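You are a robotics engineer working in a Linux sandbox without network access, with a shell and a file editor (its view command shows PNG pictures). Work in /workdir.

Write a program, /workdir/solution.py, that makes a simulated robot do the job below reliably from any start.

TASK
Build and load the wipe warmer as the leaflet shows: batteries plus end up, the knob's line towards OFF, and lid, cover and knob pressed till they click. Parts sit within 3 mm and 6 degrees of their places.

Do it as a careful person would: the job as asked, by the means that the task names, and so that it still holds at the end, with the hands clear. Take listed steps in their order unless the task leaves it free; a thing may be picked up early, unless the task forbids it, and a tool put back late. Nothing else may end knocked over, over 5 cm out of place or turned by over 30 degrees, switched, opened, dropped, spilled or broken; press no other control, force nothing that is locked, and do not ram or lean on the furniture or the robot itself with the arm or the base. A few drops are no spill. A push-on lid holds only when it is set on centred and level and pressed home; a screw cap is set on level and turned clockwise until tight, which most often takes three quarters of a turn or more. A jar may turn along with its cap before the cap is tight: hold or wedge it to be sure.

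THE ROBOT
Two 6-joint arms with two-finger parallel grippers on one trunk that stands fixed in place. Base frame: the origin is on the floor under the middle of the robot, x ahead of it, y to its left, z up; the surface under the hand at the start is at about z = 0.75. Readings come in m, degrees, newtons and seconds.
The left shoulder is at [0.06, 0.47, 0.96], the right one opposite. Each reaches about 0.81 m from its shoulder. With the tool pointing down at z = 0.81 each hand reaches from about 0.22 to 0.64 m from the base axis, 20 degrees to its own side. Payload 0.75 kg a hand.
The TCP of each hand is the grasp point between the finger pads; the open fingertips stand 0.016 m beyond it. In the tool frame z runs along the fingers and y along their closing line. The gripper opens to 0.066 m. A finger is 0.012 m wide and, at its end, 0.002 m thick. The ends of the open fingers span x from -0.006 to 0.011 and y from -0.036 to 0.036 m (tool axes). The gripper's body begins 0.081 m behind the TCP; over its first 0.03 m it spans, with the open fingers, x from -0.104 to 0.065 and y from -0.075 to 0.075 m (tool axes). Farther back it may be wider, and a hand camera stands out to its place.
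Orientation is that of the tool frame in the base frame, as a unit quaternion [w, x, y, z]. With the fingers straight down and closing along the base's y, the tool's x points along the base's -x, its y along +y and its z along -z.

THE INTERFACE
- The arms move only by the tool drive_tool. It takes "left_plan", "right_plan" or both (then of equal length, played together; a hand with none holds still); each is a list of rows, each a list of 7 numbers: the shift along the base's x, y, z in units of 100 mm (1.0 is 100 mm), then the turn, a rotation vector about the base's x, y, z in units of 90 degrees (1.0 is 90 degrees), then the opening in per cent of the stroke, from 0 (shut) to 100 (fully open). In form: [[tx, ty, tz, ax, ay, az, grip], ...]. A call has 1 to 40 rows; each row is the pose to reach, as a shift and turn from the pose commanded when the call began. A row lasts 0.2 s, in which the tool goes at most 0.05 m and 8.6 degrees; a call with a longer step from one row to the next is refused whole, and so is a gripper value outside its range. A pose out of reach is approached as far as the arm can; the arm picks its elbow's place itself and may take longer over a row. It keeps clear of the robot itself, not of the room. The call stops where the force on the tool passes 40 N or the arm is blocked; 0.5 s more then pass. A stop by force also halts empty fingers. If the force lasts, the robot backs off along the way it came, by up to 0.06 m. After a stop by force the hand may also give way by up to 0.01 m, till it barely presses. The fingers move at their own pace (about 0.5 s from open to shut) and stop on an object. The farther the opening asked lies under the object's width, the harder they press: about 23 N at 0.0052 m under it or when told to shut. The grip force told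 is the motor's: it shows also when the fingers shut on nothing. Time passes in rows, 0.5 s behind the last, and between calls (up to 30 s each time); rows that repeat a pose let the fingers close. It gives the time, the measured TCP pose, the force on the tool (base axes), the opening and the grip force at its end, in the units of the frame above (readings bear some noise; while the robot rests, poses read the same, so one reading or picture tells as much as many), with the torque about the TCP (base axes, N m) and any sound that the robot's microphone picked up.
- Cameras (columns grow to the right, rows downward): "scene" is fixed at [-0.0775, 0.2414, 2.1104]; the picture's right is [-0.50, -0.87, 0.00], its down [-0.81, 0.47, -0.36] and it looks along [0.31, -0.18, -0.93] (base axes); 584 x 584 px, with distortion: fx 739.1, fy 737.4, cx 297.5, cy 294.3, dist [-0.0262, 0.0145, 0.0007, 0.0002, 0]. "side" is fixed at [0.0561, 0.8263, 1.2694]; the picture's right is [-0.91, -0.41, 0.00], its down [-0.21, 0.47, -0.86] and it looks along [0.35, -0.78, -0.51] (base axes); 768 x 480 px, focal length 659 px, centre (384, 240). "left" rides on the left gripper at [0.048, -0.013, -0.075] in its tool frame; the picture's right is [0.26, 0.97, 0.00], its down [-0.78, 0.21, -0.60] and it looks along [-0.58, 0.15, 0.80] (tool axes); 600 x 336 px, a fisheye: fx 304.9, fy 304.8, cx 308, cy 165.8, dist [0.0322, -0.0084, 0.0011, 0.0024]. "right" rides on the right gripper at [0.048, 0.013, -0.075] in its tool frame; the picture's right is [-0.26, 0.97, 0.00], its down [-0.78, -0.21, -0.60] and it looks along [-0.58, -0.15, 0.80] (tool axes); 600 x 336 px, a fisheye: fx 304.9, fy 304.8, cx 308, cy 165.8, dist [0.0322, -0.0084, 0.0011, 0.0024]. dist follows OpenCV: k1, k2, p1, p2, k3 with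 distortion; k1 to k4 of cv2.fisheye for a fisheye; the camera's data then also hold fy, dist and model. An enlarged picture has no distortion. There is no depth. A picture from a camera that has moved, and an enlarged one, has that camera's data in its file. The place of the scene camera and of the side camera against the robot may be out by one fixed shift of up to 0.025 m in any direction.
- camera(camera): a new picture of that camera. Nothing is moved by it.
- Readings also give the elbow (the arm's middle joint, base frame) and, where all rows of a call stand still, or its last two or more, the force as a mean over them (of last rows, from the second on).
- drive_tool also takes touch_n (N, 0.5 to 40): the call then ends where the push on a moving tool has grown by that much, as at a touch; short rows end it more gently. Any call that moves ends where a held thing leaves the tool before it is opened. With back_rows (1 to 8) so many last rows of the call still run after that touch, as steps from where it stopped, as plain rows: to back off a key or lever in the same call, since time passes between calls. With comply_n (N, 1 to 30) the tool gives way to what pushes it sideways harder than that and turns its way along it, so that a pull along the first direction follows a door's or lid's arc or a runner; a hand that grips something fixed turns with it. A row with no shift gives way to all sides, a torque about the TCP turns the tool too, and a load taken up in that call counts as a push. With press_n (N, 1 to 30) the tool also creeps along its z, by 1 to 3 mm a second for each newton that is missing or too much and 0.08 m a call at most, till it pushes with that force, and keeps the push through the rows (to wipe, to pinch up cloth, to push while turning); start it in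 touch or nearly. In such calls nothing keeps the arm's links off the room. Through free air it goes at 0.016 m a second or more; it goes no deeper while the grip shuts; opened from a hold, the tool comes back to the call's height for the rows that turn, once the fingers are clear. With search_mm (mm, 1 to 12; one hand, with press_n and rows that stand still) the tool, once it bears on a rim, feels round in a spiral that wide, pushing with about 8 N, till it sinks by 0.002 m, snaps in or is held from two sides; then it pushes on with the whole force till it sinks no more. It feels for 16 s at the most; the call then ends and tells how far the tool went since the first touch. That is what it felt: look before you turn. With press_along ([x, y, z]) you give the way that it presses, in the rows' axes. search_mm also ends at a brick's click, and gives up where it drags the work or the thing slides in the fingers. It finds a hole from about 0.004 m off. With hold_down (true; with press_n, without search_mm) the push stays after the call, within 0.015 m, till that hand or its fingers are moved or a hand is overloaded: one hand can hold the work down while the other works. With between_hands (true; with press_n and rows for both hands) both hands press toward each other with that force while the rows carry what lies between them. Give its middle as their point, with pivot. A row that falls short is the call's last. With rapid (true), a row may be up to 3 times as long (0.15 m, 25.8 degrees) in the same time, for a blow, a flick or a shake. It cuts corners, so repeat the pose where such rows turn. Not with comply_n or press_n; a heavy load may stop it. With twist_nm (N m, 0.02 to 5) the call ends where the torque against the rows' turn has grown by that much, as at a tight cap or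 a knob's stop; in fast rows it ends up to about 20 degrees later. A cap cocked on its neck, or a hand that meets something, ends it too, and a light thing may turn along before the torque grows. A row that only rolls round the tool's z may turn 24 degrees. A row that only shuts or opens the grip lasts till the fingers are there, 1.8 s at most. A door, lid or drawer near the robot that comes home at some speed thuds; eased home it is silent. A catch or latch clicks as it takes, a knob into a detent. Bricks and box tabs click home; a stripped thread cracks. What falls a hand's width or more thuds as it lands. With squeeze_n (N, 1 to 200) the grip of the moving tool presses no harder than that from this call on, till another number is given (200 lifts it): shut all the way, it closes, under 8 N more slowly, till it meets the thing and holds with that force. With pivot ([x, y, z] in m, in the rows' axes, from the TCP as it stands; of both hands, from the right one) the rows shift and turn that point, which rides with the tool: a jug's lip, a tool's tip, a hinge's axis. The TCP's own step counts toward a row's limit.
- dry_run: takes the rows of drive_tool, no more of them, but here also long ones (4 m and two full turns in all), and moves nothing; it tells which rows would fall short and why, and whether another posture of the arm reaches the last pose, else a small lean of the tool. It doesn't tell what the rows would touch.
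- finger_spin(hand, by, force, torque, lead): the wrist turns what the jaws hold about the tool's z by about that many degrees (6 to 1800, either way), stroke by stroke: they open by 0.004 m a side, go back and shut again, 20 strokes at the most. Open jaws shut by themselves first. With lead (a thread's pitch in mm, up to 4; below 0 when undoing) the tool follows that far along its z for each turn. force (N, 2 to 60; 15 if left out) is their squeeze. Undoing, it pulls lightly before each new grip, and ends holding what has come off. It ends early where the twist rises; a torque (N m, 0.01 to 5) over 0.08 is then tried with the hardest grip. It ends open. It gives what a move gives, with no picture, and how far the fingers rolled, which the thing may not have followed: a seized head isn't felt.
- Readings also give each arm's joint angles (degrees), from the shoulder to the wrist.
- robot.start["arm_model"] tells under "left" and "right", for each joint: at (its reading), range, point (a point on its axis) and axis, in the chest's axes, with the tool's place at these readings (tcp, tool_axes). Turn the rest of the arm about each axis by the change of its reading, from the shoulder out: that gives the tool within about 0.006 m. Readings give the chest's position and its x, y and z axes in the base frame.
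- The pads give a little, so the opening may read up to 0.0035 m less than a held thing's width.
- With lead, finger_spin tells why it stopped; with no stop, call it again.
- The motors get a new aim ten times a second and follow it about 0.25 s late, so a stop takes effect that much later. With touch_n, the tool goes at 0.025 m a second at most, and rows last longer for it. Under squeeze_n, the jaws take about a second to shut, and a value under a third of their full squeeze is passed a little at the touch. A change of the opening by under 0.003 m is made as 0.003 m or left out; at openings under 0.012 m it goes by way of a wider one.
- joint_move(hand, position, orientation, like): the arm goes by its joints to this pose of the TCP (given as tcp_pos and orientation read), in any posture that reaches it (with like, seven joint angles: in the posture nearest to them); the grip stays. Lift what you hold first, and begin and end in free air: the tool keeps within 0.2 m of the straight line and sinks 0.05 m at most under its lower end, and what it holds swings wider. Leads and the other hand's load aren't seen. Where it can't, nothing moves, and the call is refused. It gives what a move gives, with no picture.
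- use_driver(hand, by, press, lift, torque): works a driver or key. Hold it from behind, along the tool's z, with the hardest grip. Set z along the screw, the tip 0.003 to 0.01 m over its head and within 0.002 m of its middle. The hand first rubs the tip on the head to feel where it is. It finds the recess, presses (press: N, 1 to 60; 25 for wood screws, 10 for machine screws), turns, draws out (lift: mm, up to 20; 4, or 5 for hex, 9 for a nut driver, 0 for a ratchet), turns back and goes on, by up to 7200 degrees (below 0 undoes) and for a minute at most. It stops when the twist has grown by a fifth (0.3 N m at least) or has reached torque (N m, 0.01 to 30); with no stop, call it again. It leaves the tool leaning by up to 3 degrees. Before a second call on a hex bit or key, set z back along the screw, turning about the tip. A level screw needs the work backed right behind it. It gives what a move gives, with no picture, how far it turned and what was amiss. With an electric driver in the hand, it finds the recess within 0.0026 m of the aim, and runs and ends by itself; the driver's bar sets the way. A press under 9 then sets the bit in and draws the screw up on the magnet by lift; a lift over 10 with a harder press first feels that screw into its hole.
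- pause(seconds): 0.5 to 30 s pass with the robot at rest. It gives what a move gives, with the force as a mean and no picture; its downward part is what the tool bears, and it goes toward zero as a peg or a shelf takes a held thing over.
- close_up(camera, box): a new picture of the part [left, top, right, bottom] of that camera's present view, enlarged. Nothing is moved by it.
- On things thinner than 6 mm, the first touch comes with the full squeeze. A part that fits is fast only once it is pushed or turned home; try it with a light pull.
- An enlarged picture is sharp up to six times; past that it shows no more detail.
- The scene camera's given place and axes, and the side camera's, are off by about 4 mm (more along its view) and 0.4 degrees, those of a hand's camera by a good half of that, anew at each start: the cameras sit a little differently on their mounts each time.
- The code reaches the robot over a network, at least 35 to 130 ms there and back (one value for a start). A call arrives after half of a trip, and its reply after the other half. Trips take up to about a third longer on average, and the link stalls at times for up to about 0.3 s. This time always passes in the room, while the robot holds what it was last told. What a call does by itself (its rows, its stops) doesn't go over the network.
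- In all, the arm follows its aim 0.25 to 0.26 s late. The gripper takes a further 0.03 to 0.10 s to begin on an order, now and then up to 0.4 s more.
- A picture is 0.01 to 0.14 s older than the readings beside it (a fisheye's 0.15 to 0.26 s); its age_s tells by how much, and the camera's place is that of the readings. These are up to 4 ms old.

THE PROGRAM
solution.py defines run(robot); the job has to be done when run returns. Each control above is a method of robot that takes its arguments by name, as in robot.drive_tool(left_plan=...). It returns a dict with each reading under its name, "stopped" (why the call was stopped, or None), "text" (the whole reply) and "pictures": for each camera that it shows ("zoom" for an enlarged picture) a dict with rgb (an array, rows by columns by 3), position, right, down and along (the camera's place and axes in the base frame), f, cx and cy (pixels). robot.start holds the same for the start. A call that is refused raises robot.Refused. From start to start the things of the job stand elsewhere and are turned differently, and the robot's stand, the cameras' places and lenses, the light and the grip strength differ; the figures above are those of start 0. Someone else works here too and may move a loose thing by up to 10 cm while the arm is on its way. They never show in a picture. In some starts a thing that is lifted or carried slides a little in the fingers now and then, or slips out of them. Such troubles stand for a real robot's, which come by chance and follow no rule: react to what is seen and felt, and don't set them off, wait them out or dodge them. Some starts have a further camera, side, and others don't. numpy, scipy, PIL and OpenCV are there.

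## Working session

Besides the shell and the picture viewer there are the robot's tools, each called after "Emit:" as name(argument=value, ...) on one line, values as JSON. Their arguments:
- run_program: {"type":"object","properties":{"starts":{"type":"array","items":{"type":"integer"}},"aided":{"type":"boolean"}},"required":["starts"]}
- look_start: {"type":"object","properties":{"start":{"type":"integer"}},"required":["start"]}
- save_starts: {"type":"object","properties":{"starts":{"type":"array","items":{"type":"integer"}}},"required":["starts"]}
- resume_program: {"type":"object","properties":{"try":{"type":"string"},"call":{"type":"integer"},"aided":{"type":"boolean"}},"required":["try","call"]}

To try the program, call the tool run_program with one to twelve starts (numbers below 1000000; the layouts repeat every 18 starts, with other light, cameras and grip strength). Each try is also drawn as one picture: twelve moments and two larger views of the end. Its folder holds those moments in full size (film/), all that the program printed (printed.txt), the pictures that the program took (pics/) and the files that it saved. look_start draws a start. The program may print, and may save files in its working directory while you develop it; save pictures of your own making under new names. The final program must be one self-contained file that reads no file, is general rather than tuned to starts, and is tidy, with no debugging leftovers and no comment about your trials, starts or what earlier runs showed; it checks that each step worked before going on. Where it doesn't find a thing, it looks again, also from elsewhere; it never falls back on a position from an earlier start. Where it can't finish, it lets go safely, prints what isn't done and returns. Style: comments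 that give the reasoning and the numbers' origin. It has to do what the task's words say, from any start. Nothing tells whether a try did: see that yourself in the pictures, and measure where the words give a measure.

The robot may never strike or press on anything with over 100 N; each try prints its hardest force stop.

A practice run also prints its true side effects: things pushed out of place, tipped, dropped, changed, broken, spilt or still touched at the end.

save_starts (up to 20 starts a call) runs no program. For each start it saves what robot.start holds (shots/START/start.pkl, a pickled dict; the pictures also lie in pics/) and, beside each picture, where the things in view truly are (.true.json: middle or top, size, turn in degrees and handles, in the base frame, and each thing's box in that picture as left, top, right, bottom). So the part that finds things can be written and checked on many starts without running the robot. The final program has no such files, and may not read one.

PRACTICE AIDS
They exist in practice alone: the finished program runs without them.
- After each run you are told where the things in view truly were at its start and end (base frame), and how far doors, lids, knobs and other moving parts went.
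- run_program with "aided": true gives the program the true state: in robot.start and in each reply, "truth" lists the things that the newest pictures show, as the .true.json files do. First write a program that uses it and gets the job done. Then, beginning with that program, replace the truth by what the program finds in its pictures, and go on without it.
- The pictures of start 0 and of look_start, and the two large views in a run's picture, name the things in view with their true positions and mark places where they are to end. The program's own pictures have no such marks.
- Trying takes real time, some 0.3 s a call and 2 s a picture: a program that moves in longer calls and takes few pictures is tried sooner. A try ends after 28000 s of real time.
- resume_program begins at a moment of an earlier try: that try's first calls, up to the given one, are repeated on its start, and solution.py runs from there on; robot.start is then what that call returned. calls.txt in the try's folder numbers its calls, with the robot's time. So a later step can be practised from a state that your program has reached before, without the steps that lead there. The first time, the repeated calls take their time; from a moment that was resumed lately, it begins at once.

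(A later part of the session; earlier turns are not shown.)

View /workdir/tmp/s201.png

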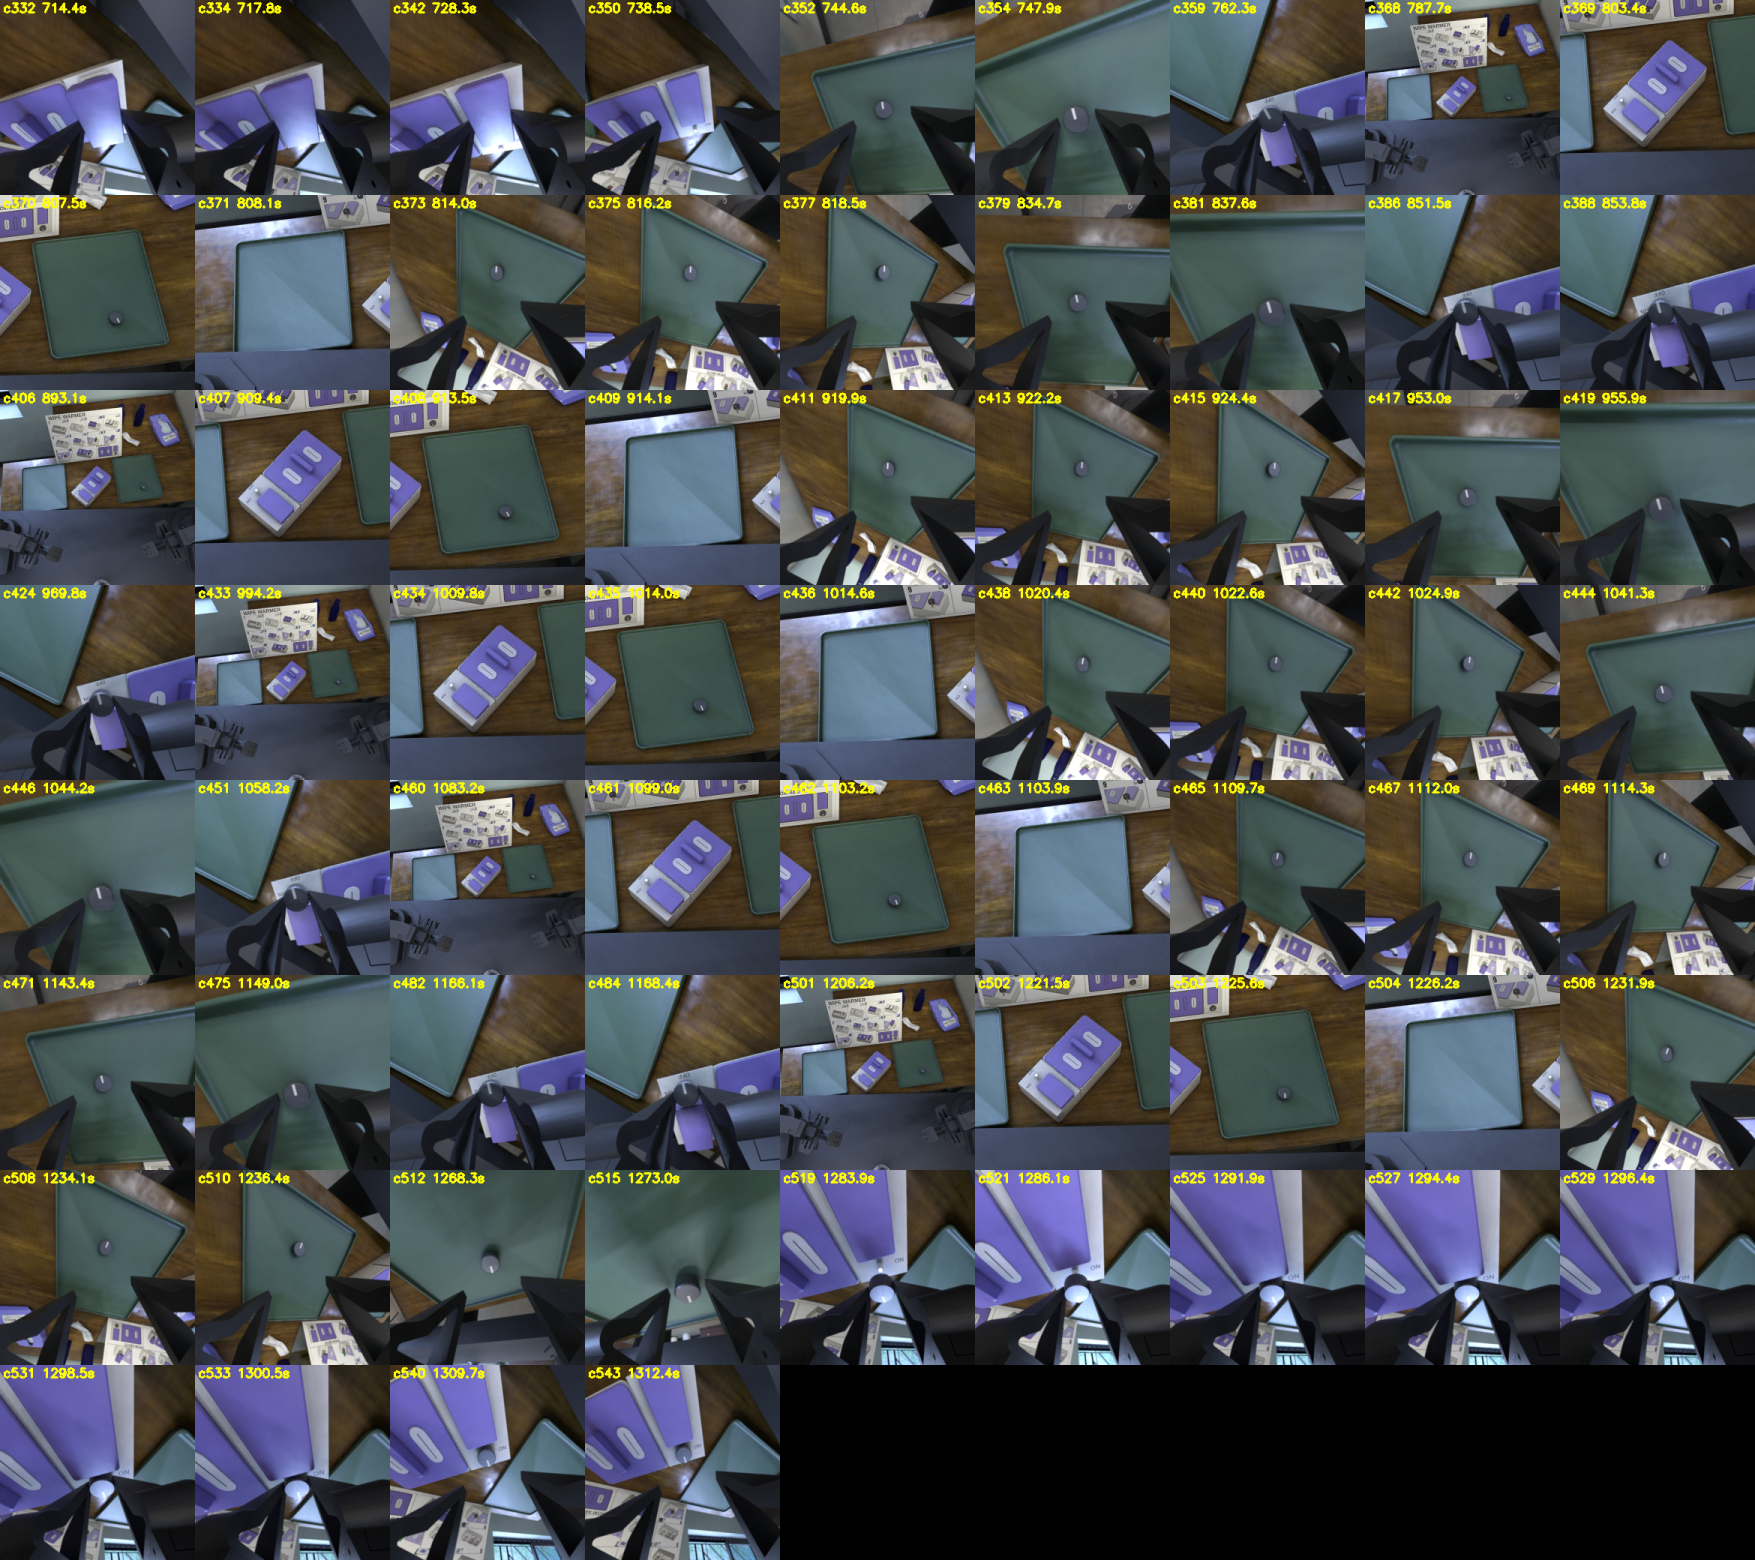

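```bash
cd /workdir && md5sum solution.py bak/final_045.py && wc -l solution.py src/*.py && ls runs | tail -15 && cat runs/045_start201/printed.txt
```

```text
deb6286a2c664df7eb66124b7232d71c  solution.py
deb6286a2c664df7eb66124b7232d71c  bak/final_045.py
  2145 solution.py
   113 src/a_base.py
   138 src/b_shape.py
   215 src/c_parts.py
   171 src/d_vision.py
   121 src/e_search.py
    89 src/g_kin.py
    68 src/h_hand.py
   234 src/i_arm.py
   154 src/j_bench.py
   235 src/k_plan.py
    85 src/l_calibrate.py
   320 src/m_transfer.py
   230 src/p_job.py
    99 src/z_dev.py
  4417 total
042_start192
043_start192
044_start192
045_start198
045_start199
045_start200
045_start201
045_start202
045_start203
045_start204
045_start205
045_start206
045_start207
045_start208
045_start209
Battery, attempt 1: the battery is not where it was expected
Knob, attempt 1: the knob can't be set in as it is held
Knob, attempt 2: the knob sticks 5 mm over its seat
Knob, attempt 3: the knob can't be set in as it is held
Knob, attempt 4: the knob can't be set in as it is held
Knob, attempt 5: the knob sticks 5 mm over its seat
The wipe warmer is built and loaded.
```

```bash
cd /workdir && cat src/k_plan.py
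```

```text
# ----------------------------------------------------------------------------
# Choosing the arm and the grasp. The housing stands at the edge of both arms'
# reach, and a tool that leans outwards reaches farther. A gripped part squares
# itself to the pads, so at the seat the tool can lean only about the fingers'
# closing line. To pick a far part up it may also cant a little across that line.
# ----------------------------------------------------------------------------

LEANS = np.arange(-50, 51, 2.5)
LEAN_COSTS = (LEANS / 14) ** 2
CANTS = np.array([0, -3, 3, -6, 6, -9, 9])
CANTED = np.array([shift(*PADS) @ turn(x=cant) @ shift(*-PADS) for cant in CANTS])


@dataclass
class Grasp:
    arm: Arm
    pose: np.ndarray      # the tool in the part's frame
    width: float
    cost: float
    twist: float = 0.0    # the part's turn against its seat; its symmetry makes that the same


def cramp(spare):
    """The cost of little spare room."""
    return np.where(spare > 0, np.maximum(0, 1 - spare / 8) ** 2, np.inf)


def picking_strain(arm, tools):
    """The cost of picking up with each cant of these tool poses, which are a little over the grasp for the way in."""
    return arm.chain.strain(shift(z=10) @ tools[..., None, :, :] @ CANTED) + (CANTS / 2.5) ** 2


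class Choices:
    """All the grasps of a part, with what they cost where it lies and at its seat."""

    def __init__(self, bench, arms, part, seat, assembly):
        kind = part.kind
        self.arms, self.part = arms, part
        self.grips = np.array([(direction + flip, width) for direction, width in kind.grips for flip in (0, 180)])
        self.poses = np.array([[grasp_pose(kind.tips * UP, direction, lean) for lean in LEANS]
                               for direction in self.grips[:, 0]])
        self.over_seat = seat @ shift(z=kind.mouth + 4) @ self.poses
        self.at_seat = LEAN_COSTS + cramp(np.array([
            room(seat @ shift(z=kind.drop) @ poses, width + 2 * PARTING_GAP, [(assembly, np.eye(4))])
            for poses, width in zip(self.poses, self.grips[:, 1])]))
        at_part = cramp(np.array([
            room(part.pose @ poses, min(FULL_OPENING, width + 2 * FINGER_GAP), bench.obstacles(part))
            for poses, width in zip(self.poses, self.grips[:, 1])]))
        self.twists = self.grips[:, None, 0] - self.grips[:, 0]
        same = np.abs(wrap(self.twists, kind.symmetry)) < 1
        # By arm, grip at the seat, grip where the part lies, and lean.
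        self.picking = np.array([
            np.where(same[..., None], picking_strain(arm, part.pose @ self.poses).min(-1) + at_part, np.inf)
            for arm in arms])

    def costs(self, housings):
        """Cost of the whole step, by pose of the housing, arm, grip at the seat, and lean."""
        costs = np.tile(self.picking.min(2) + self.at_seat, (len(housings), 1, 1, 1))
        for side, arm in enumerate(self.arms):
            possible = np.isfinite(costs[0, side])
            costs[:, side, possible] += arm.chain.strain(housings[:, None] @ self.over_seat[possible])
        return costs

    def least(self, housings):
        """The least cost for each pose of the housing, worked out in batches to spare memory."""
        batches = np.array_split(housings, len(housings) // 200 + 1)
        return np.concatenate([self.costs(batch).min((1, 2, 3)) for batch in batches])

    def best(self, housing, whim):
        """The best grasp. After a failure some whim, in units of cost, brings up another one."""
        costs = self.costs(housing[None])[0]
        chance = whim * np.random.default_rng(whim).random(costs.shape)
        side, at_seat, lean = np.unravel_index((costs + chance).argmin(), costs.shape)
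        at_part = self.picking[side, at_seat, :, lean].argmin()
        return Grasp(self.arms[side], self.poses[at_part, lean], self.grips[at_part, 1],
                     costs[side, at_seat, lean], self.twists[at_seat, at_part])


def choices_ahead(bench, arms, steps):
    """The choices for each of these steps whose part has been found; the easier of two twins goes first."""
    assembly, parts, ahead = copy.deepcopy(bench.housing.kind.shape), list(bench.parts), []
    for kind, seat in steps:
        twins = [Choices(bench, arms, part, seat, assembly) for part in parts if part.kind is kind]
        if twins:
            ahead.append(min(twins, key=lambda choices: choices.least(bench.housing.pose[None])[0]))
            parts.remove(ahead[-1].part)
        assembly.add(kind.shape, seat[:3, 3])
    return ahead


def plan_righting(bench, arms, part):
    """A grasp of a toppled part, and a free place on a tray to stand it on.

    The hand leans one way to take it and the other way to set it down. If it
    can't get at the part so, the place is one to lay it on from which it can.
    """
    kind, others = part.kind, bench.obstacles(part)
    width = kind.grips[0][1]
    poses = np.array([grasp_pose(kind.tips * UP, flip, lean) for flip in (0, 180) for lean in range(-110, 111, 10)])
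    spots = np.array([apply(tray.pose, (x, y, TRAY_FLOOR)) for tray in bench.trays
                      for x in range(-80, 81, 40) for y in range(-90, 91, 45)]).reshape(-1, 3)
    for shape, pose in bench.obstacles(part, bench.table, *bench.trays):
        spots = spots[shape.distance(apply(inv(pose), spots)) > 55]
    standing = [flat(*spot, yaw) for spot in spots for yaw in range(0, 360, 30)]
    lying = [place @ kind.toppled[0] for place in standing]
    if not standing:
        raise Trouble(f"there is no room to stand the {kind.name} up")

    def costs(places):
        """By place, arm and grasp."""
        return np.array([[arm.chain.strain(shift(z=10) @ tools) for arm in arms]
                         + 3 * cramp(room(tools, width + 2 * FINGER_GAP, others)) + 5 * (1 + tools[:, 2, 2])
                         for tools in np.array(places)[:, None] @ poses])

    taking, up, down = costs([part.pose]), costs(standing), costs(lying)
    afterwards = 4 + (down + up.min(0)).min((1, 2))
    ways = norm(np.array(standing + lying)[:, :3, 3] - part.pose[:3, 3]) / 300
    total = taking + np.concatenate([up, down + afterwards[:, None, None]]) + ways[:, None, None]
    place, side, grasp = np.unravel_index(total.argmin(), total.shape)
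    if np.isinf(total.min()):
        raise Trouble(f"neither arm can stand the {kind.name} up")
    return Grasp(arms[side], poses[grasp], width, total.min()), (standing + lying)[place]


# ----------------------------------------------------------------------------
# Where leaning is not enough, the housing is slid nearer. It is too heavy to
# lift, so it goes along the table, between the trays.
# ----------------------------------------------------------------------------

SLIDE_STEP = np.array([10.0, 10.0, 5.0])       # of the grid of x, y and yaw
SLIDE_COST = 5.0                               # for each taking hold of the housing
SLIDE_LAG = 20.0                               # degrees that the housing may trail a turning hand
FRICTION_RADIUS = 115.0                        # the housing bears on its corners


def handholds(to_come):
    """The grips for sliding the housing: fingertips' spot, closing direction, width and lever.

    The lever is the twist that the grip can give, divided by the 8 N that
    sliding takes. On a wall it is short, for twisting pries the fingers open.
    """
    holds = [((CONTROL_X, 20, RIM_Z + 1.5), 0, 36.0, 45.0)] if COVER in to_come else []
    if LID in to_come:
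        wall = 8.4 if TUB in to_come else 11.4    # once the tub is in, its wall is gripped too
        holds += [((CAVITY_X + x, side * (58 - wall / 2), 53), 90, wall, 25.0)
                  for x in (-WELL_X, WELL_X) for side in (-1, 1)]
        holds += [((wall / 2 - 113, 0, 53), 0, wall, 25.0)]
    return holds


def lever_needed(poses, moves, spot):
    """The twist, over the sliding force, with which a grip at the spot has to guide these small moves."""
    arm = poses[:, :2, :3] @ spot
    swing = moves[:, 2] * RAD * FRICTION_RADIUS
    moment = FRICTION_RADIUS * swing - (arm[:, 0] * moves[:, 1] - arm[:, 1] * moves[:, 0])
    return np.abs(moment) / np.hypot(norm(moves[:, :2]), swing)


def free_places(bench):
    """Grid cells, poses and tightness of the housing's possible places; the first is its present one.

    The table's edge is not looked for: the housing keeps within the ground
    that the trays and the housing itself prove to be table.
    """
    cells = np.mgrid[-20:21, -16:17, -30:31].reshape(3, -1).T
    cells = cells[np.argsort(norm(cells))]
    housing = bench.housing.pose
    turns = np.array([flat(*housing[:3, 3], yaw_of(housing) + k * SLIDE_STEP[2]) for k in range(-30, 31)])
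    poses = turns[cells[:, 2] + 30]
    poses[:, :2, 3] += cells[:, :2] * SLIDE_STEP[:2]

    def footprint(shape, step):
        return np.insert(outline(*shape.size[:2], 0, step)[0], 2, 5, axis=1)

    def corners(thing):
        return np.array([(x, y, 0) for x in (-0.5, 0.5) for y in (-0.5, 0.5)]) * thing.kind.shape.size

    def placed(points):
        return points @ np.swapaxes(poses[:, :3, :3], 1, 2) + poses[:, None, :3, 3]

    ground = np.vstack([apply(thing.pose, corners(thing)) for thing in bench.trays + [bench.housing]])
    borders = ConvexHull(ground[:, :2]).equations
    spare = 20 - (placed(corners(bench.housing))[..., :2] @ borders[:, :2].T + borders[:, 2]).max((1, 2))
    cells, poses, spare = cells[spare > 0], poses[spare > 0], spare[spare > 0]
    rim = placed(np.vstack([corners(bench.housing), footprint(HOUSING.shape, 25)]))
    free = np.ones(len(cells), bool)
    for thing in bench.leaflets + bench.trays + bench.parts:
        level = levelled(thing.pose, 0)
        extent = apply(inv(level) @ thing.pose, thing.kind.shape.edges[:, :3])[:, :2]
        own = apply(inv(level), rim)[..., :2]
        gap = norm(own - np.clip(own, extent.min(0), extent.max(0))).min(1)
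        free[1:] &= gap[1:] >= np.clip(gap[0], 1, 10)
        spare = np.minimum(spare, gap)
    return cells[free], poses[free], 1 - np.minimum(spare[free], 25) / 25


def plan_slide(bench, arms, ahead, whim):
    """The grasp and the housing's poses for the first stretch of the most useful slide, if any is worth it.

    The graph has one layer of places for the housing left alone and one for each grasp.
    """
    cells, poses, tight = free_places(bench)
    to_come = [choices.part.kind for choices in ahead]
    # From the last step backwards: what the rest of the job costs at each place, later slides allowed.
    later = 0.0
    for k in reversed(range(len(ahead))):
        rest = np.minimum(ahead[k].least(poses), 60) + later
        later = np.minimum(rest, rest.min() + 4 * SLIDE_COST) if handholds(to_come[k:]) else rest
    a, b = cKDTree(cells).query_pairs(2.3, output_type="ndarray").T
    moves = (cells[b] - cells[a]) * SLIDE_STEP
    lengths = norm(moves / (80, 80, 20)) * (1 + tight[a] + tight[b])
    grasps, links, count, chance = [None], [], len(cells), np.random.default_rng(whim)
    for spot, direction, width, lever in handholds(to_come):
        guided = lever_needed(poses[a], moves, spot) < lever
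        for arm, flip, lean in product(arms, (0, 180), (-30, -15, 0, 15, 30)):
            before, pose, after = (grasp_pose(spot, direction + flip + lag, lean) for lag in (-SLIDE_LAG, 0, SLIDE_LAG))
            if room(shift(z=2) @ poses[0] @ pose, width + 2 * FINGER_GAP, bench.obstacles()) < 0:
                continue
            reached = np.isfinite(arm.chain.strain(poses[:, None] @ shift(z=15) @ [before, after]).sum(1))
            layer, kept, ends = count * len(grasps), guided & reached[a] & reached[b], np.flatnonzero(reached)
            grasps.append(Grasp(arm, pose, width, SLIDE_COST + (lean / 25) ** 2 + whim * chance.random()))
            links += [(lengths[kept], layer + a[kept], layer + b[kept]),
                      (np.full(len(ends), grasps[-1].cost / 2), ends, layer + ends)]
    if not links:
        return None
    costs, starts, ends = map(np.concatenate, zip(*links))
    graph = coo_matrix((costs, (starts, ends)), shape=(count * len(grasps),) * 2)
    way, previous = dijkstra(graph, directed=False, indices=0, return_predecessors=True)
    node, stretch = (rest + way[:count] + tight).argmin(), []
    while node > 0:
        stretch = [node] + stretch if node >= count else []
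        node = previous[node]
    return (grasps[stretch[0] // count], poses[np.array(stretch[1:]) % count]) if stretch else None
```

```bash
cd /workdir && cat src/p_job.py
```

```text
# ----------------------------------------------------------------------------
# The job.
# ----------------------------------------------------------------------------

ATTEMPTS = 7          # for each step
EASY_COST = 2.5       # for a step that costs no more, sliding the housing is not thought about


class Job:
    def __init__(self, robot):
        self.arms = [Arm(robot, "left"), Arm(robot, "right")]
        self.bench = Bench(robot)
        self.steps = STEPS            # those still to do
        self.transfer = None          # the latest attempt at the present step

    def park(self, but=None):
        """Take the arms out of the way. A stop of either changes the commanded poses of both."""
        adrift = any(arm.adrift for arm in self.arms)
        for arm in self.arms:
            if arm is not but or adrift:
                arm.park(self.bench.clear)
        for arm in self.arms if adrift else ():
            arm.go_to_rest()

    def let_go(self):
        """Free the hands from whatever they are at, and take them away."""
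        for arm in self.arms:
            for _ in range(3):
                try:
                    if arm.opening == 0 and not arm.parked:
                        arm.release(20)
                    arm.park(self.bench.clear)
                    break
                except Trouble as trouble:
                    print(f"While withdrawing the {arm.side} hand: {trouble}")

    def calibrate(self, attempt):
        bench = self.bench
        in_scene = bench.find_large_things(sigma_z=10)
        if not in_scene:
            self.hunt_for_housing()
        before = bench.housing.pose
        calibration = Calibration(bench, self.arms)
        for arm in self.arms:
            calibration.measure(arm)
            self.park()
        by_hands = bench.housing.pose
        dev(None, 'calibrated', None, calibration.worst, self.arms[0].offsets, self.arms[1].offsets, between(before, by_hands))  #DEV
        # All this holds only if the housing stood still meanwhile.
        if calibration.worst > 8 + 2 * attempt or in_scene and not bench.housing_shows_at(before, 0.7):
            raise Trouble("the views of the housing do not agree")
        error = by_hands[:3, 3] - before[:3, 3] if in_scene else np.zeros(3)
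        bench.scene_error += error
        bench.housing.pose, bench.table.pose[2, 3] = by_hands, by_hands[2, 3]
        for thing in bench.leaflets + bench.trays:
            thing.pose = levelled(shift(*error) @ thing.pose, bench.level)

    # -- Finding things ------------------------------------------------------

    def missing(self):
        kinds = [kind for kind, _ in self.steps]
        for part in self.bench.parts:
            kinds.remove(part.kind)
        return kinds

    def hand_views(self, place):
        """Views of a place from three sides, by the nearer hand."""
        bench = self.bench
        target = np.append(place[:2], bench.level + 35)
        arm = min(self.arms, key=lambda arm: norm(target - arm.chain.shoulder))
        self.park(but=arm)
        arm.opening, views = FULL_OPENING, []
        for sway in (-22, 0, 22):
            pose = viewpoint(arm, target, 220, sway=sway)
            pose = (arm.raised(pose, bench.clear + 20) or [pose])[0]
            if room(pose, FULL_OPENING, bench.obstacles()) > 15:
                arm.travel(pose, bench.clear + 20)
                views.append(arm.look())
        return views

    def hunt_for_housing(self):
        """The scene does not show the housing, so the hands look for it, where it was and then all over."""
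        bench, kind = self.bench, self.bench.housing.kind
        places = [bench.table.pose[:3, 3] + (x, y, 0) for y in (0, -200, 200) for x in (-120, 80)]
        for place in [bench.housing.pose[:3, 3]] + places:
            # Each view is judged alone, for before the calibration they do not agree.
            finds = [(kind, fit) for view in self.hand_views(place)
                     for fit in hunt([view], kind, place, 150, ()) if fit.support > 200]
            for found in strongest(finds, [kind], 0.7):
                bench.housing.pose = levelled(found.pose, bench.level)
                self.park()
                return
        raise Trouble("the housing was not found")

    def likely_places(self, kind):
        """Where a missing part may be: where it was lost, in the housing, on the trays, or anywhere."""
        bench = self.bench
        if self.transfer:
            yield self.transfer.last_place
        yield from (thing.pose[:3, 3] for thing in [bench.housing] + bench.trays)
        self.park()
        fits = []
        for x, y in product((-130, 150), (0, -380, 380)):
            middle = bench.table.pose[:3, 3] + (x, y, 0)
            view = bench.scene(middle, 260)
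            for lying in (np.eye(4),) + kind.toppled:
                fits += search(view, kind, middle, (220, 220), bench.obstacles(), 3, lying)
        yield from (thing.pose[:3, 3] for thing in strongest([(kind, fit) for fit in fits], [kind] * 4, 0.4))

    def find_parts(self, distrust):
        """Find the parts on the trays. After a failure those that are due may lie askew, so they are hunted for."""
        bench, kind = self.bench, self.steps[0][0]
        bench.parts = []
        wanted, finds = self.missing(), []
        self.park()
        for tray in bench.trays:
            finds += bench.find_parts(bench.scene(tray.pose[:3, 3], 230), tray.pose[:3, 3], wanted)
        found = strongest(finds, wanted, 0.72)
        bench.parts = [part for part in found if not (distrust and part.kind is kind)]
        dev(None, 'found', None, [k.name for k in self.missing()], min((f.score for k, f in finds if any(f.pose is p.pose for p in bench.parts)), default=0), len(bench.trays), len(bench.leaflets))  #DEV
        dev(None, 'loose', None, loose(self.steps[0][0]))  #DEV
        if kind in self.missing():
            leads = [part.pose[:3, 3] for part in found if part not in bench.parts]
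            bench.parts += [Thing(kind, bench.on_ground(part), True) for part in self.hunt_for(kind, leads)]

    def hunt_for(self, kind, leads):
        """Look at place after place, until the missing parts of this kind show beyond doubt."""
        bench, finds = self.bench, []
        wanted = [kind] * self.missing().count(kind)
        known = bench.parts + [Thing(done, bench.housing.pose @ seat) for done, seat in STEPS[:-len(self.steps)]]
        for place in chain(leads, self.likely_places(kind)):
            views, middle = self.hand_views(place), np.append(place[:2], bench.level)
            mark = len(finds)  #DEV
            finds += [(kind, fit) for fit in hunt(views, kind, middle, 150, bench.obstacles(bench.table, *bench.trays))
                      if not any(map(Thing(kind, fit.pose).coincides, known))]
            save_case(views, kind, middle, bench, self.steps, finds[mark:])  #DEV
            if len(strongest(finds, wanted, 0.8)) == len(wanted):
                break
        return strongest(finds, wanted, 0.65)

    # -- The steps -----------------------------------------------------------

    def choose(self, whim):
        """The part and the grasp for the next step; the housing is slid first where that pays."""
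        bench, kind = self.bench, self.steps[0][0]
        for slides_left in (4, 3, 2, 1, 0):
            bench.housing.pose = levelled(bench.housing.pose, bench.level)
            ahead = choices_ahead(bench, self.arms, self.steps)
            if not ahead or ahead[0].part.kind is not kind:
                raise Trouble(f"no {kind.name} was found")
            # The lid covers the housing's walls, so before it goes on all later steps count.
            costs = [choices.least(bench.housing.pose[None])[0] for choices in (ahead if kind is LID else ahead[:1])]
            plan = slides_left and max(costs) > EASY_COST and plan_slide(bench, self.arms, ahead, whim)
            if not plan:
                break
            dev(None, '== slide', None, plan[0].arm.side, apply(plan[0].pose, TIP), 180 - tilt_of(plan[0].pose), between(bench.housing.pose, plan[1][-1]))  #DEV
            self.park(but=plan[0].arm)
            slide_housing(bench, *plan)
        grasp = ahead[0].best(bench.housing.pose, whim)
        dev(None, '=====', None, kind.name, grasp.arm.side, grasp.cost, 180 - tilt_of(grasp.pose), grasp.width)  #DEV
        if np.isinf(grasp.cost):
            raise Trouble(f"neither arm can bring the {kind.name} to its place")
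        return ahead[0].part, grasp

    def stand_up(self, part, seat):
        for _ in range(4):
            if tilt_of(part.pose) > 45:
                grasp, place = plan_righting(self.bench, self.arms, part)
                dev(None, '== right', None, grasp.arm.side, grasp.cost, 180 - tilt_of(grasp.pose), place[:3, 3], tilt_of(place))  #DEV
                self.transfer = Transfer(self.bench, part, grasp, seat)
                self.park(but=grasp.arm)
                if self.transfer.approach():
                    self.transfer.shift_to(place)

    def step(self, attempt):
        bench, (kind, seat) = self.bench, self.steps[0]
        # A fallen part may cover many of the housing's edges; where it was a moment ago, fewer will do.
        if attempt and not (bench.find_large_things(sigma_z=1.5) or bench.housing_shows_at(bench.housing.pose, 0.45)):
            self.hunt_for_housing()
        if attempt or kind in self.missing():
            self.find_parts(distrust=attempt > 0)
        if self.transfer and self.transfer.lodged():
            self.park(but=self.transfer.arm)
            self.transfer.come_back()
        else:
            for part in bench.parts:
                if part.kind is kind and kind.toppled:
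                    self.stand_up(part, seat)
            for _ in range(3):
                self.transfer = Transfer(bench, *self.choose(max(0, attempt - 1)), seat)
                self.park(but=self.transfer.arm)
                if self.transfer.approach():
                    break
            self.transfer.bring()
        self.transfer.finish()
        bench.parts = [part for part in bench.parts if part is not self.transfer.part]
        bench.housing.kind.shape.add(kind.shape, seat[:3, 3], 1.0 if kind.clicks else 0.4)
        self.steps, self.transfer = self.steps[1:], None

    def persist(self, title, action):
        """Try until the action works; after a failure the hands withdraw and everything is looked at anew."""
        for attempt in range(ATTEMPTS):
            try:
                action(attempt)
                return True
            except Exception as trouble:      # a refused call or a degenerate fit must not leave a hand stuck either
                if not isinstance(trouble, Trouble): print(__import__('traceback').format_exc())  #DEV
                print(f"{title}, attempt {attempt + 1}: {trouble}")
                self.let_go()
        return False

    def do(self):
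        for arm in self.arms:
            arm.go_to_rest()
        going = self.persist("Calibration", self.calibrate)
        while going and self.steps:
            going = self.persist(self.steps[0][0].name.capitalize(), self.step)
        self.let_go()
        if self.steps:
            print("Not done, these are not in:", ", ".join(kind.name for kind, _ in self.steps))
        else:
            print("The wipe warmer is built and loaded.")


def run(robot):
    robot = Spy(robot)  #DEV
    Job(robot).do()
    finale(robot)  #DEV
```

```bash
cd /workdir && cat src/m_transfer.py
```

```text
# ----------------------------------------------------------------------------
# One part's way from where it lies to its seat.
# ----------------------------------------------------------------------------

CLICK_PUSHES = (10, 16, 22, 27, 32, 36)  # N; a catch takes 2 to 25, and the robot stops at 40
SEATING_PUSHES = (6, 12, 20)             # N, for parts that only rub on their hole's walls
LEAST_BITE = 3.0                         # held by less than this, a part swings freely
DEEP = 20.0                              # so far inside its hole a part can't miss its seat


class Prod:
    """Shut fingertips that feel for a part and press on it. Heights count from where its top belongs."""

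    def __init__(self, arm, top):
        self.arm, self.top, self.upright = arm, top, arm.tool
        # The lower corner of the tips, if the tool leans.
        self.corner = TIP - (np.clip(5 * self.upright[2, 0], -1, 1) * TIP_WIDTH / 2, 0, 0)

    def at(self, height, aside=0.0):
        return shift(*apply(self.top, (0, aside, height)) - apply(self.upright, self.corner)) @ self.upright

    def height(self):
        return apply(inv(self.top) @ self.arm.tool, self.corner)[2]

    def gets_down(self, height, aside=0.0, pushes=()):
        self.arm.go(self.at(height - 2.5, aside), pace=5, free=False)
        dev(None, 'tamp' if height == 0 else 'feel', None, self.height(), height, aside, self.arm.force)  #DEV
        return self.arm.press(pushes, lambda: self.height() < height + 2.5)


class Transfer:
    def __init__(self, bench, part, grasp, seat):
        self.bench, self.part, self.grasp = bench, part, grasp
        self.arm, self.kind = grasp.arm, part.kind
        self.seat = seat @ turn(z=grasp.twist)
        self.origin = part.pose
        self.last_place = part.pose[:3, 3]
        self.held = inv(grasp.pose)       # the part in the tool frame
        self.cant = CANTED[0]
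        self.arm.heard = ""

    def above(self, height):
        """The tool so far up from its grasp, in a direction that passes the gripped faces of a tilted part too."""
        closing = self.part.pose[:3, :3] @ unit(self.grasp.pose[:3, 1] * (1, 1, 0))
        return shift(*height * unit(UP - closing[2] * closing)) @ self.part.pose @ self.grasp.pose @ self.cant

    def approach(self):
        """Look at the part from just above; tell whether it lies as the grasp was planned for."""
        arm, part = self.arm, self.part
        arm.opening = FULL_OPENING
        arm.travel(self.above(60), self.bench.clear)
        self.bench.see_part(arm.look(), part, (4, 4, 2, 2, 2, 3) if part.astray else (6, 6, 2, 0.7, 0.7, 3))
        self.cant = CANTED[picking_strain(arm, part.pose @ self.grasp.pose).argmin()]
        dev(None, 'cant', None, tilt_of(self.cant), norm(arm.chain.wrist(self.above(0))))  #DEV
        change, self.origin = between(self.origin, part.pose), part.pose
        return norm(change[:3]) < 15 and norm(change[3:]) < 12

    def take(self):
        arm, kind = self.arm, self.kind
        goal = self.above(0)
        arm.straddle(self.above(kind.shape.size[2] - kind.tips + 12), goal, self.grasp.width)
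        self.bench.see_part(arm.look(), self.part, (2, 2, 2, 0.7, 0.7, 3))
        held = self.cant @ inv(arm.tool) @ self.part.pose
        miss = apply(held, kind.tips * UP) - apply(self.held, kind.tips * UP)
        if norm(miss) > 6:
            raise Trouble(f"the {kind.name} is not between the fingers")
        if norm(miss) > 2.5:
            arm.settle(self.above(0), TIP, 1.2, tries=2)
            held = self.cant @ inv(arm.tool) @ self.part.pose
        self.held = shift(y=-apply(held, kind.tips * UP)[1]) @ held      # the fingers centre and square it
        arm.seize(self.grasp.width)
        arm.go(shift(z=60) @ goal, pace=15)
        if not arm.holds(self.grasp.width):
            raise Trouble(f"the {kind.name} has slipped")

    def see_held(self, view, sigma, reaches):
        """Find the part in the fingers. It can slide and swing between them, so if need be look wider."""
        tool, shape = self.arm.tool, self.kind.shape
        guess, tips = tool @ self.held, tool @ shift(*TIP)
        best = fit_edges([view], shape, guess, spread(sigma, tips, guess), reaches=reaches)
        # Mostly it slides straight down. Edges behind it can feign a swing, so that has to fit clearly better.
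        for slip, gain in (((1, 0.6, 5, 0.7, 1, 1.5), 0.2), ((5, 0.6, 5, 1, 10, 4), 0.38)):
            if best.score < 0.9:
                far = best_fit([view], shape, guess, spread(slip, tips, guess), (), 16, (12, 6, 3))
                dev(None, 'far', None, best.score, far.score, between(self.held, inv(tool) @ far.pose))  #DEV
                best = far if far.score - best.score > gain * min(1 - best.score, 0.25) else best
        dev(view, 'held', [(self.kind.shape, best.pose)], best.score, best.support, between(self.held, inv(tool) @ best.pose), self.arm.width)  #DEV
        if best.score < 0.6 or not self.arm.holds(self.grasp.width):
            raise Trouble(f"the {self.kind.name} is not in the fingers as it should be")
        self.part.pose = by_pointer(view, shape, best.pose)
        self.held = inv(tool) @ self.part.pose

    def over(self, height, aside=(0, 0)):
        """The tool's pose that holds the part so high over its seat."""
        return self.bench.housing.pose @ self.seat @ shift(*aside, height) @ inv(self.held)

    def height(self):
        """How high the part's foot is over the seat."""
        return (inv(self.bench.housing.pose @ self.seat) @ self.arm.tool @ self.held)[2, 3]

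    def see_both(self, doubt):
        """One picture shows both part and housing, so the arm's errors drop out."""
        view, yaw = self.arm.look(), 80 / self.kind.shape.size.max()
        self.see_held(view, doubt * np.array([0.6, 0.3, 0.6, 0.5, 0.8, yaw]), (int(5 * doubt), 5, 3))
        self.bench.see_housing(view, apply(self.seat, self.kind.mouth * UP),
                               doubt * np.array([1.2, 1.2, 1, 0.3, 0.3, 0.4]))

    def aim(self, gap, doubt):
        """Look, and bring the part to a gap over its hole."""
        arm, mouth = self.arm, self.kind.mouth
        self.see_both(doubt)
        if (self.kind.shape.size[2] - apply(inv(self.held), TIP)[2] < LEAST_BITE
                or norm(arm.chain.wrist(self.over(mouth + 4))) > FREE_STRETCH
                or room(self.over(self.kind.drop), arm.width, self.bench.obstacles(self.part)) <= -0.5):
            raise Trouble(f"the {self.kind.name} can't be set in as it is held")
        arm.go(self.over(mouth + gap), pace=6)

    def enter(self):
        """Get the part's foot into its hole.

        The play is about 1 mm, as large as the joints' stick and slip. So the
        part is set down lightly, and if it stays on the rim it is lifted and
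        set down again, each time a little farther out along a spiral.
        """
        arm, mouth, neck = self.arm, self.kind.mouth, self.kind.mouth - self.kind.neck
        maybe_drop(self)  #DEV
        arm.travel(self.over(mouth + 24), self.bench.clear + self.kind.tips)
        self.aim(9, 2.5)
        for hop in range(9):
            if hop % 3 == 0:
                self.aim(5, 1.0)
            aside = 0.7 * np.sqrt(max(0, hop - 1)) * np.array([np.cos(2.4 * hop), np.sin(2.4 * hop)])
            arm.settle(self.over(mouth + 4, aside), self.held[:3, 3], 1.0)
            arm.go(self.over(neck - 6, aside), pace=2.5, free=False)
            dev(None, 'hop', None, hop, (inv(self.bench.housing.pose @ self.seat) @ arm.tool @ self.held)[:3, 3] - neck * UP, arm.force, truth(self.kind))  #DEV
            if self.height() < neck - 2.7:
                return
            arm.go(self.over(mouth + 6), pace=4)
        raise Trouble(f"the {self.kind.name} stays on the rim of its place")

    def lower(self):
        arm, kind = self.arm, self.kind
        # The arm pushes with 1.2 N for each mm that it is held back, so a stage is 15 mm at most.
        start = self.height()
        for goal in np.linspace(start, kind.drop, int(abs(start - kind.drop) / 15) + 2)[1:]:
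            arm.go(self.over(goal or -3), pace=5, free=False)
            dev(None, 'down', None, self.height(), arm.force, truth(kind))  #DEV
            # An open catch keeps a part 2 mm up. One that seems to stick near the bottom of a
            # deep hole may just have slid in the fingers; it is let go and felt for afterwards.
            limit = max(goal + (4.5 if kind.clicks else 3), min(kind.drop + 14, kind.mouth - DEEP))
            if not arm.press((6, 12), lambda: self.height() < limit):
                raise Trouble(f"the {kind.name} sticks {self.height():.0f} mm over its seat")
        for push in CLICK_PUSHES if kind.clicks else ():
            if not arm.clicked() and (push == CLICK_PUSHES[0] or kind.shape.pointer):
                self.trim()
            arm.press([push], arm.clicked)
        arm.release(kind.shape.size[2] - kind.tips + 12)

    def trim(self):
        """A click is for good, so look once more before it; the fluted knob can roll in the fingers at any push."""
        for degrees in (2, 2.5, 3, 4):
            self.see_both(1.0)
            miss = between(self.bench.housing.pose @ self.seat, self.part.pose)
            dev(None, 'trim', None, miss, truth(self.kind))  #DEV
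            if norm(miss[:2]) > 4:
                break
            if norm(miss[3:] * (0.7, 0.7, 1.4 if self.kind.shape.pointer else 1)) < degrees or self.arm.clicked():
                return
            self.arm.go(self.over(1.5), self.over(-1), pace=3, free=False)
        raise Trouble(f"the {self.kind.name} does not stand true in its place")

    def press_home(self):
        """Shut fingertips press on the part's top, until it clicks or is felt to be down."""
        arm, kind = self.arm, self.kind
        prod = Prod(arm, self.bench.housing.pose @ self.seat @ shift(z=kind.shape.size[2]))
        arm.grip(0)
        arm.go(prod.at(kind.drop + 6), pace=5, free=False)
        # A part that slid down by itself may be wedged aslant, and a hard push on its middle
        # would make that worse. So the way down is felt in stages of 8 mm, or 10 N.
        if not all(map(prod.gets_down, np.arange(kind.drop - 8, 0, -8))):
            self.unwedge(prod)
        if kind.clicks:
            prod.gets_down(0)
            home = arm.press(CLICK_PUSHES, arm.clicked)
        else:
            home = prod.gets_down(0, pushes=SEATING_PUSHES)
        arm.go(prod.at(kind.drop + 15), pace=12)
        if not home:
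            raise Trouble(f"the {kind.name} does not go home")

    def unwedge(self, prod):
        """Press both ends of a stuck part level with its middle. By an end that won't go, it is taken out again."""
        arm, size, middle = self.arm, self.kind.shape.size, prod.height()
        clear = middle + 22       # a stack with one end on its well's floor is 15 mm higher where it is felt
        for end in (-0.32 * size[1], 0.32 * size[1]):
            arm.go(prod.at(clear), prod.at(clear, end), pace=8)
            level = prod.gets_down(middle - 2, end, SEATING_PUSHES[:2])
            rise = prod.height() - middle
            arm.go(prod.at(clear, end), prod.at(clear), pace=8)
            over_rim = RIM_Z + 2.5 - self.seat[2, 3] - size[2]
            if not level and middle + rise > over_rim + 2 * LEAST_BITE:
                arm.grip(FULL_OPENING)
                arm.straddle(prod.at(clear, 0.8 * end), prod.at(over_rim, 0.8 * end), self.grasp.width)
                arm.seize(self.grasp.width)
                slant = turn(x=np.arctan(rise / end) / RAD)
                self.held = inv(arm.tool) @ prod.top @ shift(z=middle) @ slant @ shift(z=-size[2])
                self.put_back()
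                raise Trouble(f"the {self.kind.name} was wedged, and has been taken out again")

    def inspect(self):
        """Look whether the part sits in its place now that the hand is off it; if in doubt, from higher up."""
        arm, bench = self.arm, self.bench
        for rise in (10, 45, 80):
            arm.go(*arm.raised(arm.tool, bench.clear + rise) or [arm.tool])
            arm.grip(FULL_OPENING)
            view = arm.look()
            self.part.pose = bench.housing.pose @ self.seat
            bench.see_housing(view, apply(self.seat, self.kind.shape.middle), (2, 2, 2, 0.5, 0.5, 1))
            if bench.sits(view, self.part, self.seat):
                return
        raise Trouble(f"the {self.kind.name} does not sit in its place")

    def put_back(self):
        """Lay a part that is still in the fingers down where it came from."""
        arm = self.arm
        if arm.opening == 0 and arm.width > 1.5 and not arm.clicked():
            tool = self.origin @ self.grasp.pose
            tool = shift(*(self.origin - tool @ self.held)[:2, 3]) @ tool
            edges = self.kind.shape.edges[:, :3]
            sunk = apply(self.origin, edges)[:, 2].min() - apply(tool @ self.held, edges)[:, 2].min()
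            arm.go(*arm.raised(arm.tool, self.bench.clear) or [arm.tool], pace=8, free=False)
            arm.travel(shift(z=sunk + 25) @ tool, self.bench.clear + self.kind.tips + sunk)
            arm.go(shift(z=sunk - 1.5) @ tool, pace=5, free=False)
            arm.release(40)

    def shift_to(self, place):
        """Set the part down somewhere else."""
        self.take()
        self.see_held(self.arm.look(), (1.5, 0.8, 1.5, 1.2, 2, 2), (12, 5, 3))
        self.origin, self.grasp = place, replace(self.grasp, pose=inv(self.held))
        self.put_back()
        self.part.pose = place

    def bring(self):
        try:
            self.take()
            self.enter()
            self.lower()
        except Trouble:
            self.last_place = self.arm.tool[:3, 3]
            self.put_back()
            raise

    def lodged(self):
        """After a failure and a new survey: whether the part is in its hole, beyond its usual grasp."""
        middle = self.kind.shape.middle
        for part in self.bench.parts:
            place = apply(inv(self.bench.housing.pose @ self.seat) @ part.pose, middle) - middle
            if part.kind is self.kind and norm(place[:2]) < 6 and place[2] < max(10, self.kind.drop + 3.5):
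                self.part = part
                if self.kind.drop:
                    return True
        return self.kind.clicks and self.arm.clicked()

    def come_back(self):
        self.arm.opening, self.held = FULL_OPENING, inv(self.grasp.pose)
        self.arm.travel(self.over(self.kind.mouth + 30), self.bench.clear)
        self.bench.see_housing(self.arm.look(), self.seat[:3, 3], (3, 3, 2, 0.5, 0.5, 1))

    def finish(self):
        if self.kind.mouth > DEEP or self.kind.clicks and not self.arm.clicked():
            self.press_home()
        self.inspect()


def slide_housing(bench, grasp, path):
    """Drag the housing along the path. The hand leads the gripped spot; twisting it trims the housing's yaw."""
    arm, housing = grasp.arm, bench.housing
    spot = apply(grasp.pose, TIP)
    arm.opening = FULL_OPENING
    arm.travel(shift(z=60) @ housing.pose @ grasp.pose, bench.clear)
    bench.see_housing(arm.look(), spot, (3, 3, 2, 0.5, 0.5, 1))
    arm.straddle(shift(z=26) @ housing.pose @ grasp.pose, housing.pose @ grasp.pose, grasp.width)
    bench.see_housing(arm.look(), spot, (1, 1, 1, 0.3, 0.3, 0.5))
    arm.settle(housing.pose @ grasp.pose, TIP, 1.5, tries=2)
    arm.seize(grasp.width)
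    grip, lag = inv(levelled(housing.pose, bench.level)) @ arm.tool, 0.0

    def leading(angle):
        return shift(*spot) @ turn(z=angle) @ shift(*-spot) @ grip

    def haul(goal):
        last = arm.tool
        arm.haul(goal @ leading(np.clip(lag, -SLIDE_LAG, SLIDE_LAG)))
        view = arm.look()
        # The spot has gone with the fingers; the yaw lies between the old one and the goal's.
        pivot = shift(*apply(housing.pose, spot))
        halfway = pivot @ turn(z=between(housing.pose, goal)[5] / 2) @ inv(pivot) @ housing.pose
        housing.pose = shift(*apply(arm.tool, TIP) - apply(last, TIP)) @ halfway
        bench.see_housing(view, spot, (1.5, 1.5, 1.5, 0.5, 0.5, 3))
        return yaw_of(inv(housing.pose) @ arm.tool @ inv(grip))

    def distance(goal):
        return norm((apply(goal, spot) - apply(housing.pose, spot))[:2])

    goals = [levelled(goal, bench.level) for goal in path]
    pulls = 0
    while pulls < 7:
        while len(goals) > 1 and distance(goals[0]) < 20:
            goals, pulls = goals[1:], 0
        if distance(goals[0]) < 8 or abs(between(housing.pose, goals[0])[5]) > 25:
            break
        lag, pulls = haul(goals[0]), pulls + 1
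        dev(None, 'haul', None, len(goals), housing.pose[:2, 3], yaw_of(housing.pose), between(housing.pose, goals[0])[[0, 1, 5]], lag, arm.width, arm.force, arm.chain.solve(arm.command) - arm.joints)  #DEV
    arm.go(levelled(housing.pose, bench.level) @ grip, pace=8, free=False)
    arm.release(60)
    arm.grip(FULL_OPENING)
    bench.see_housing(arm.look(), spot, (3, 3, 2, 1, 1, 3))
```

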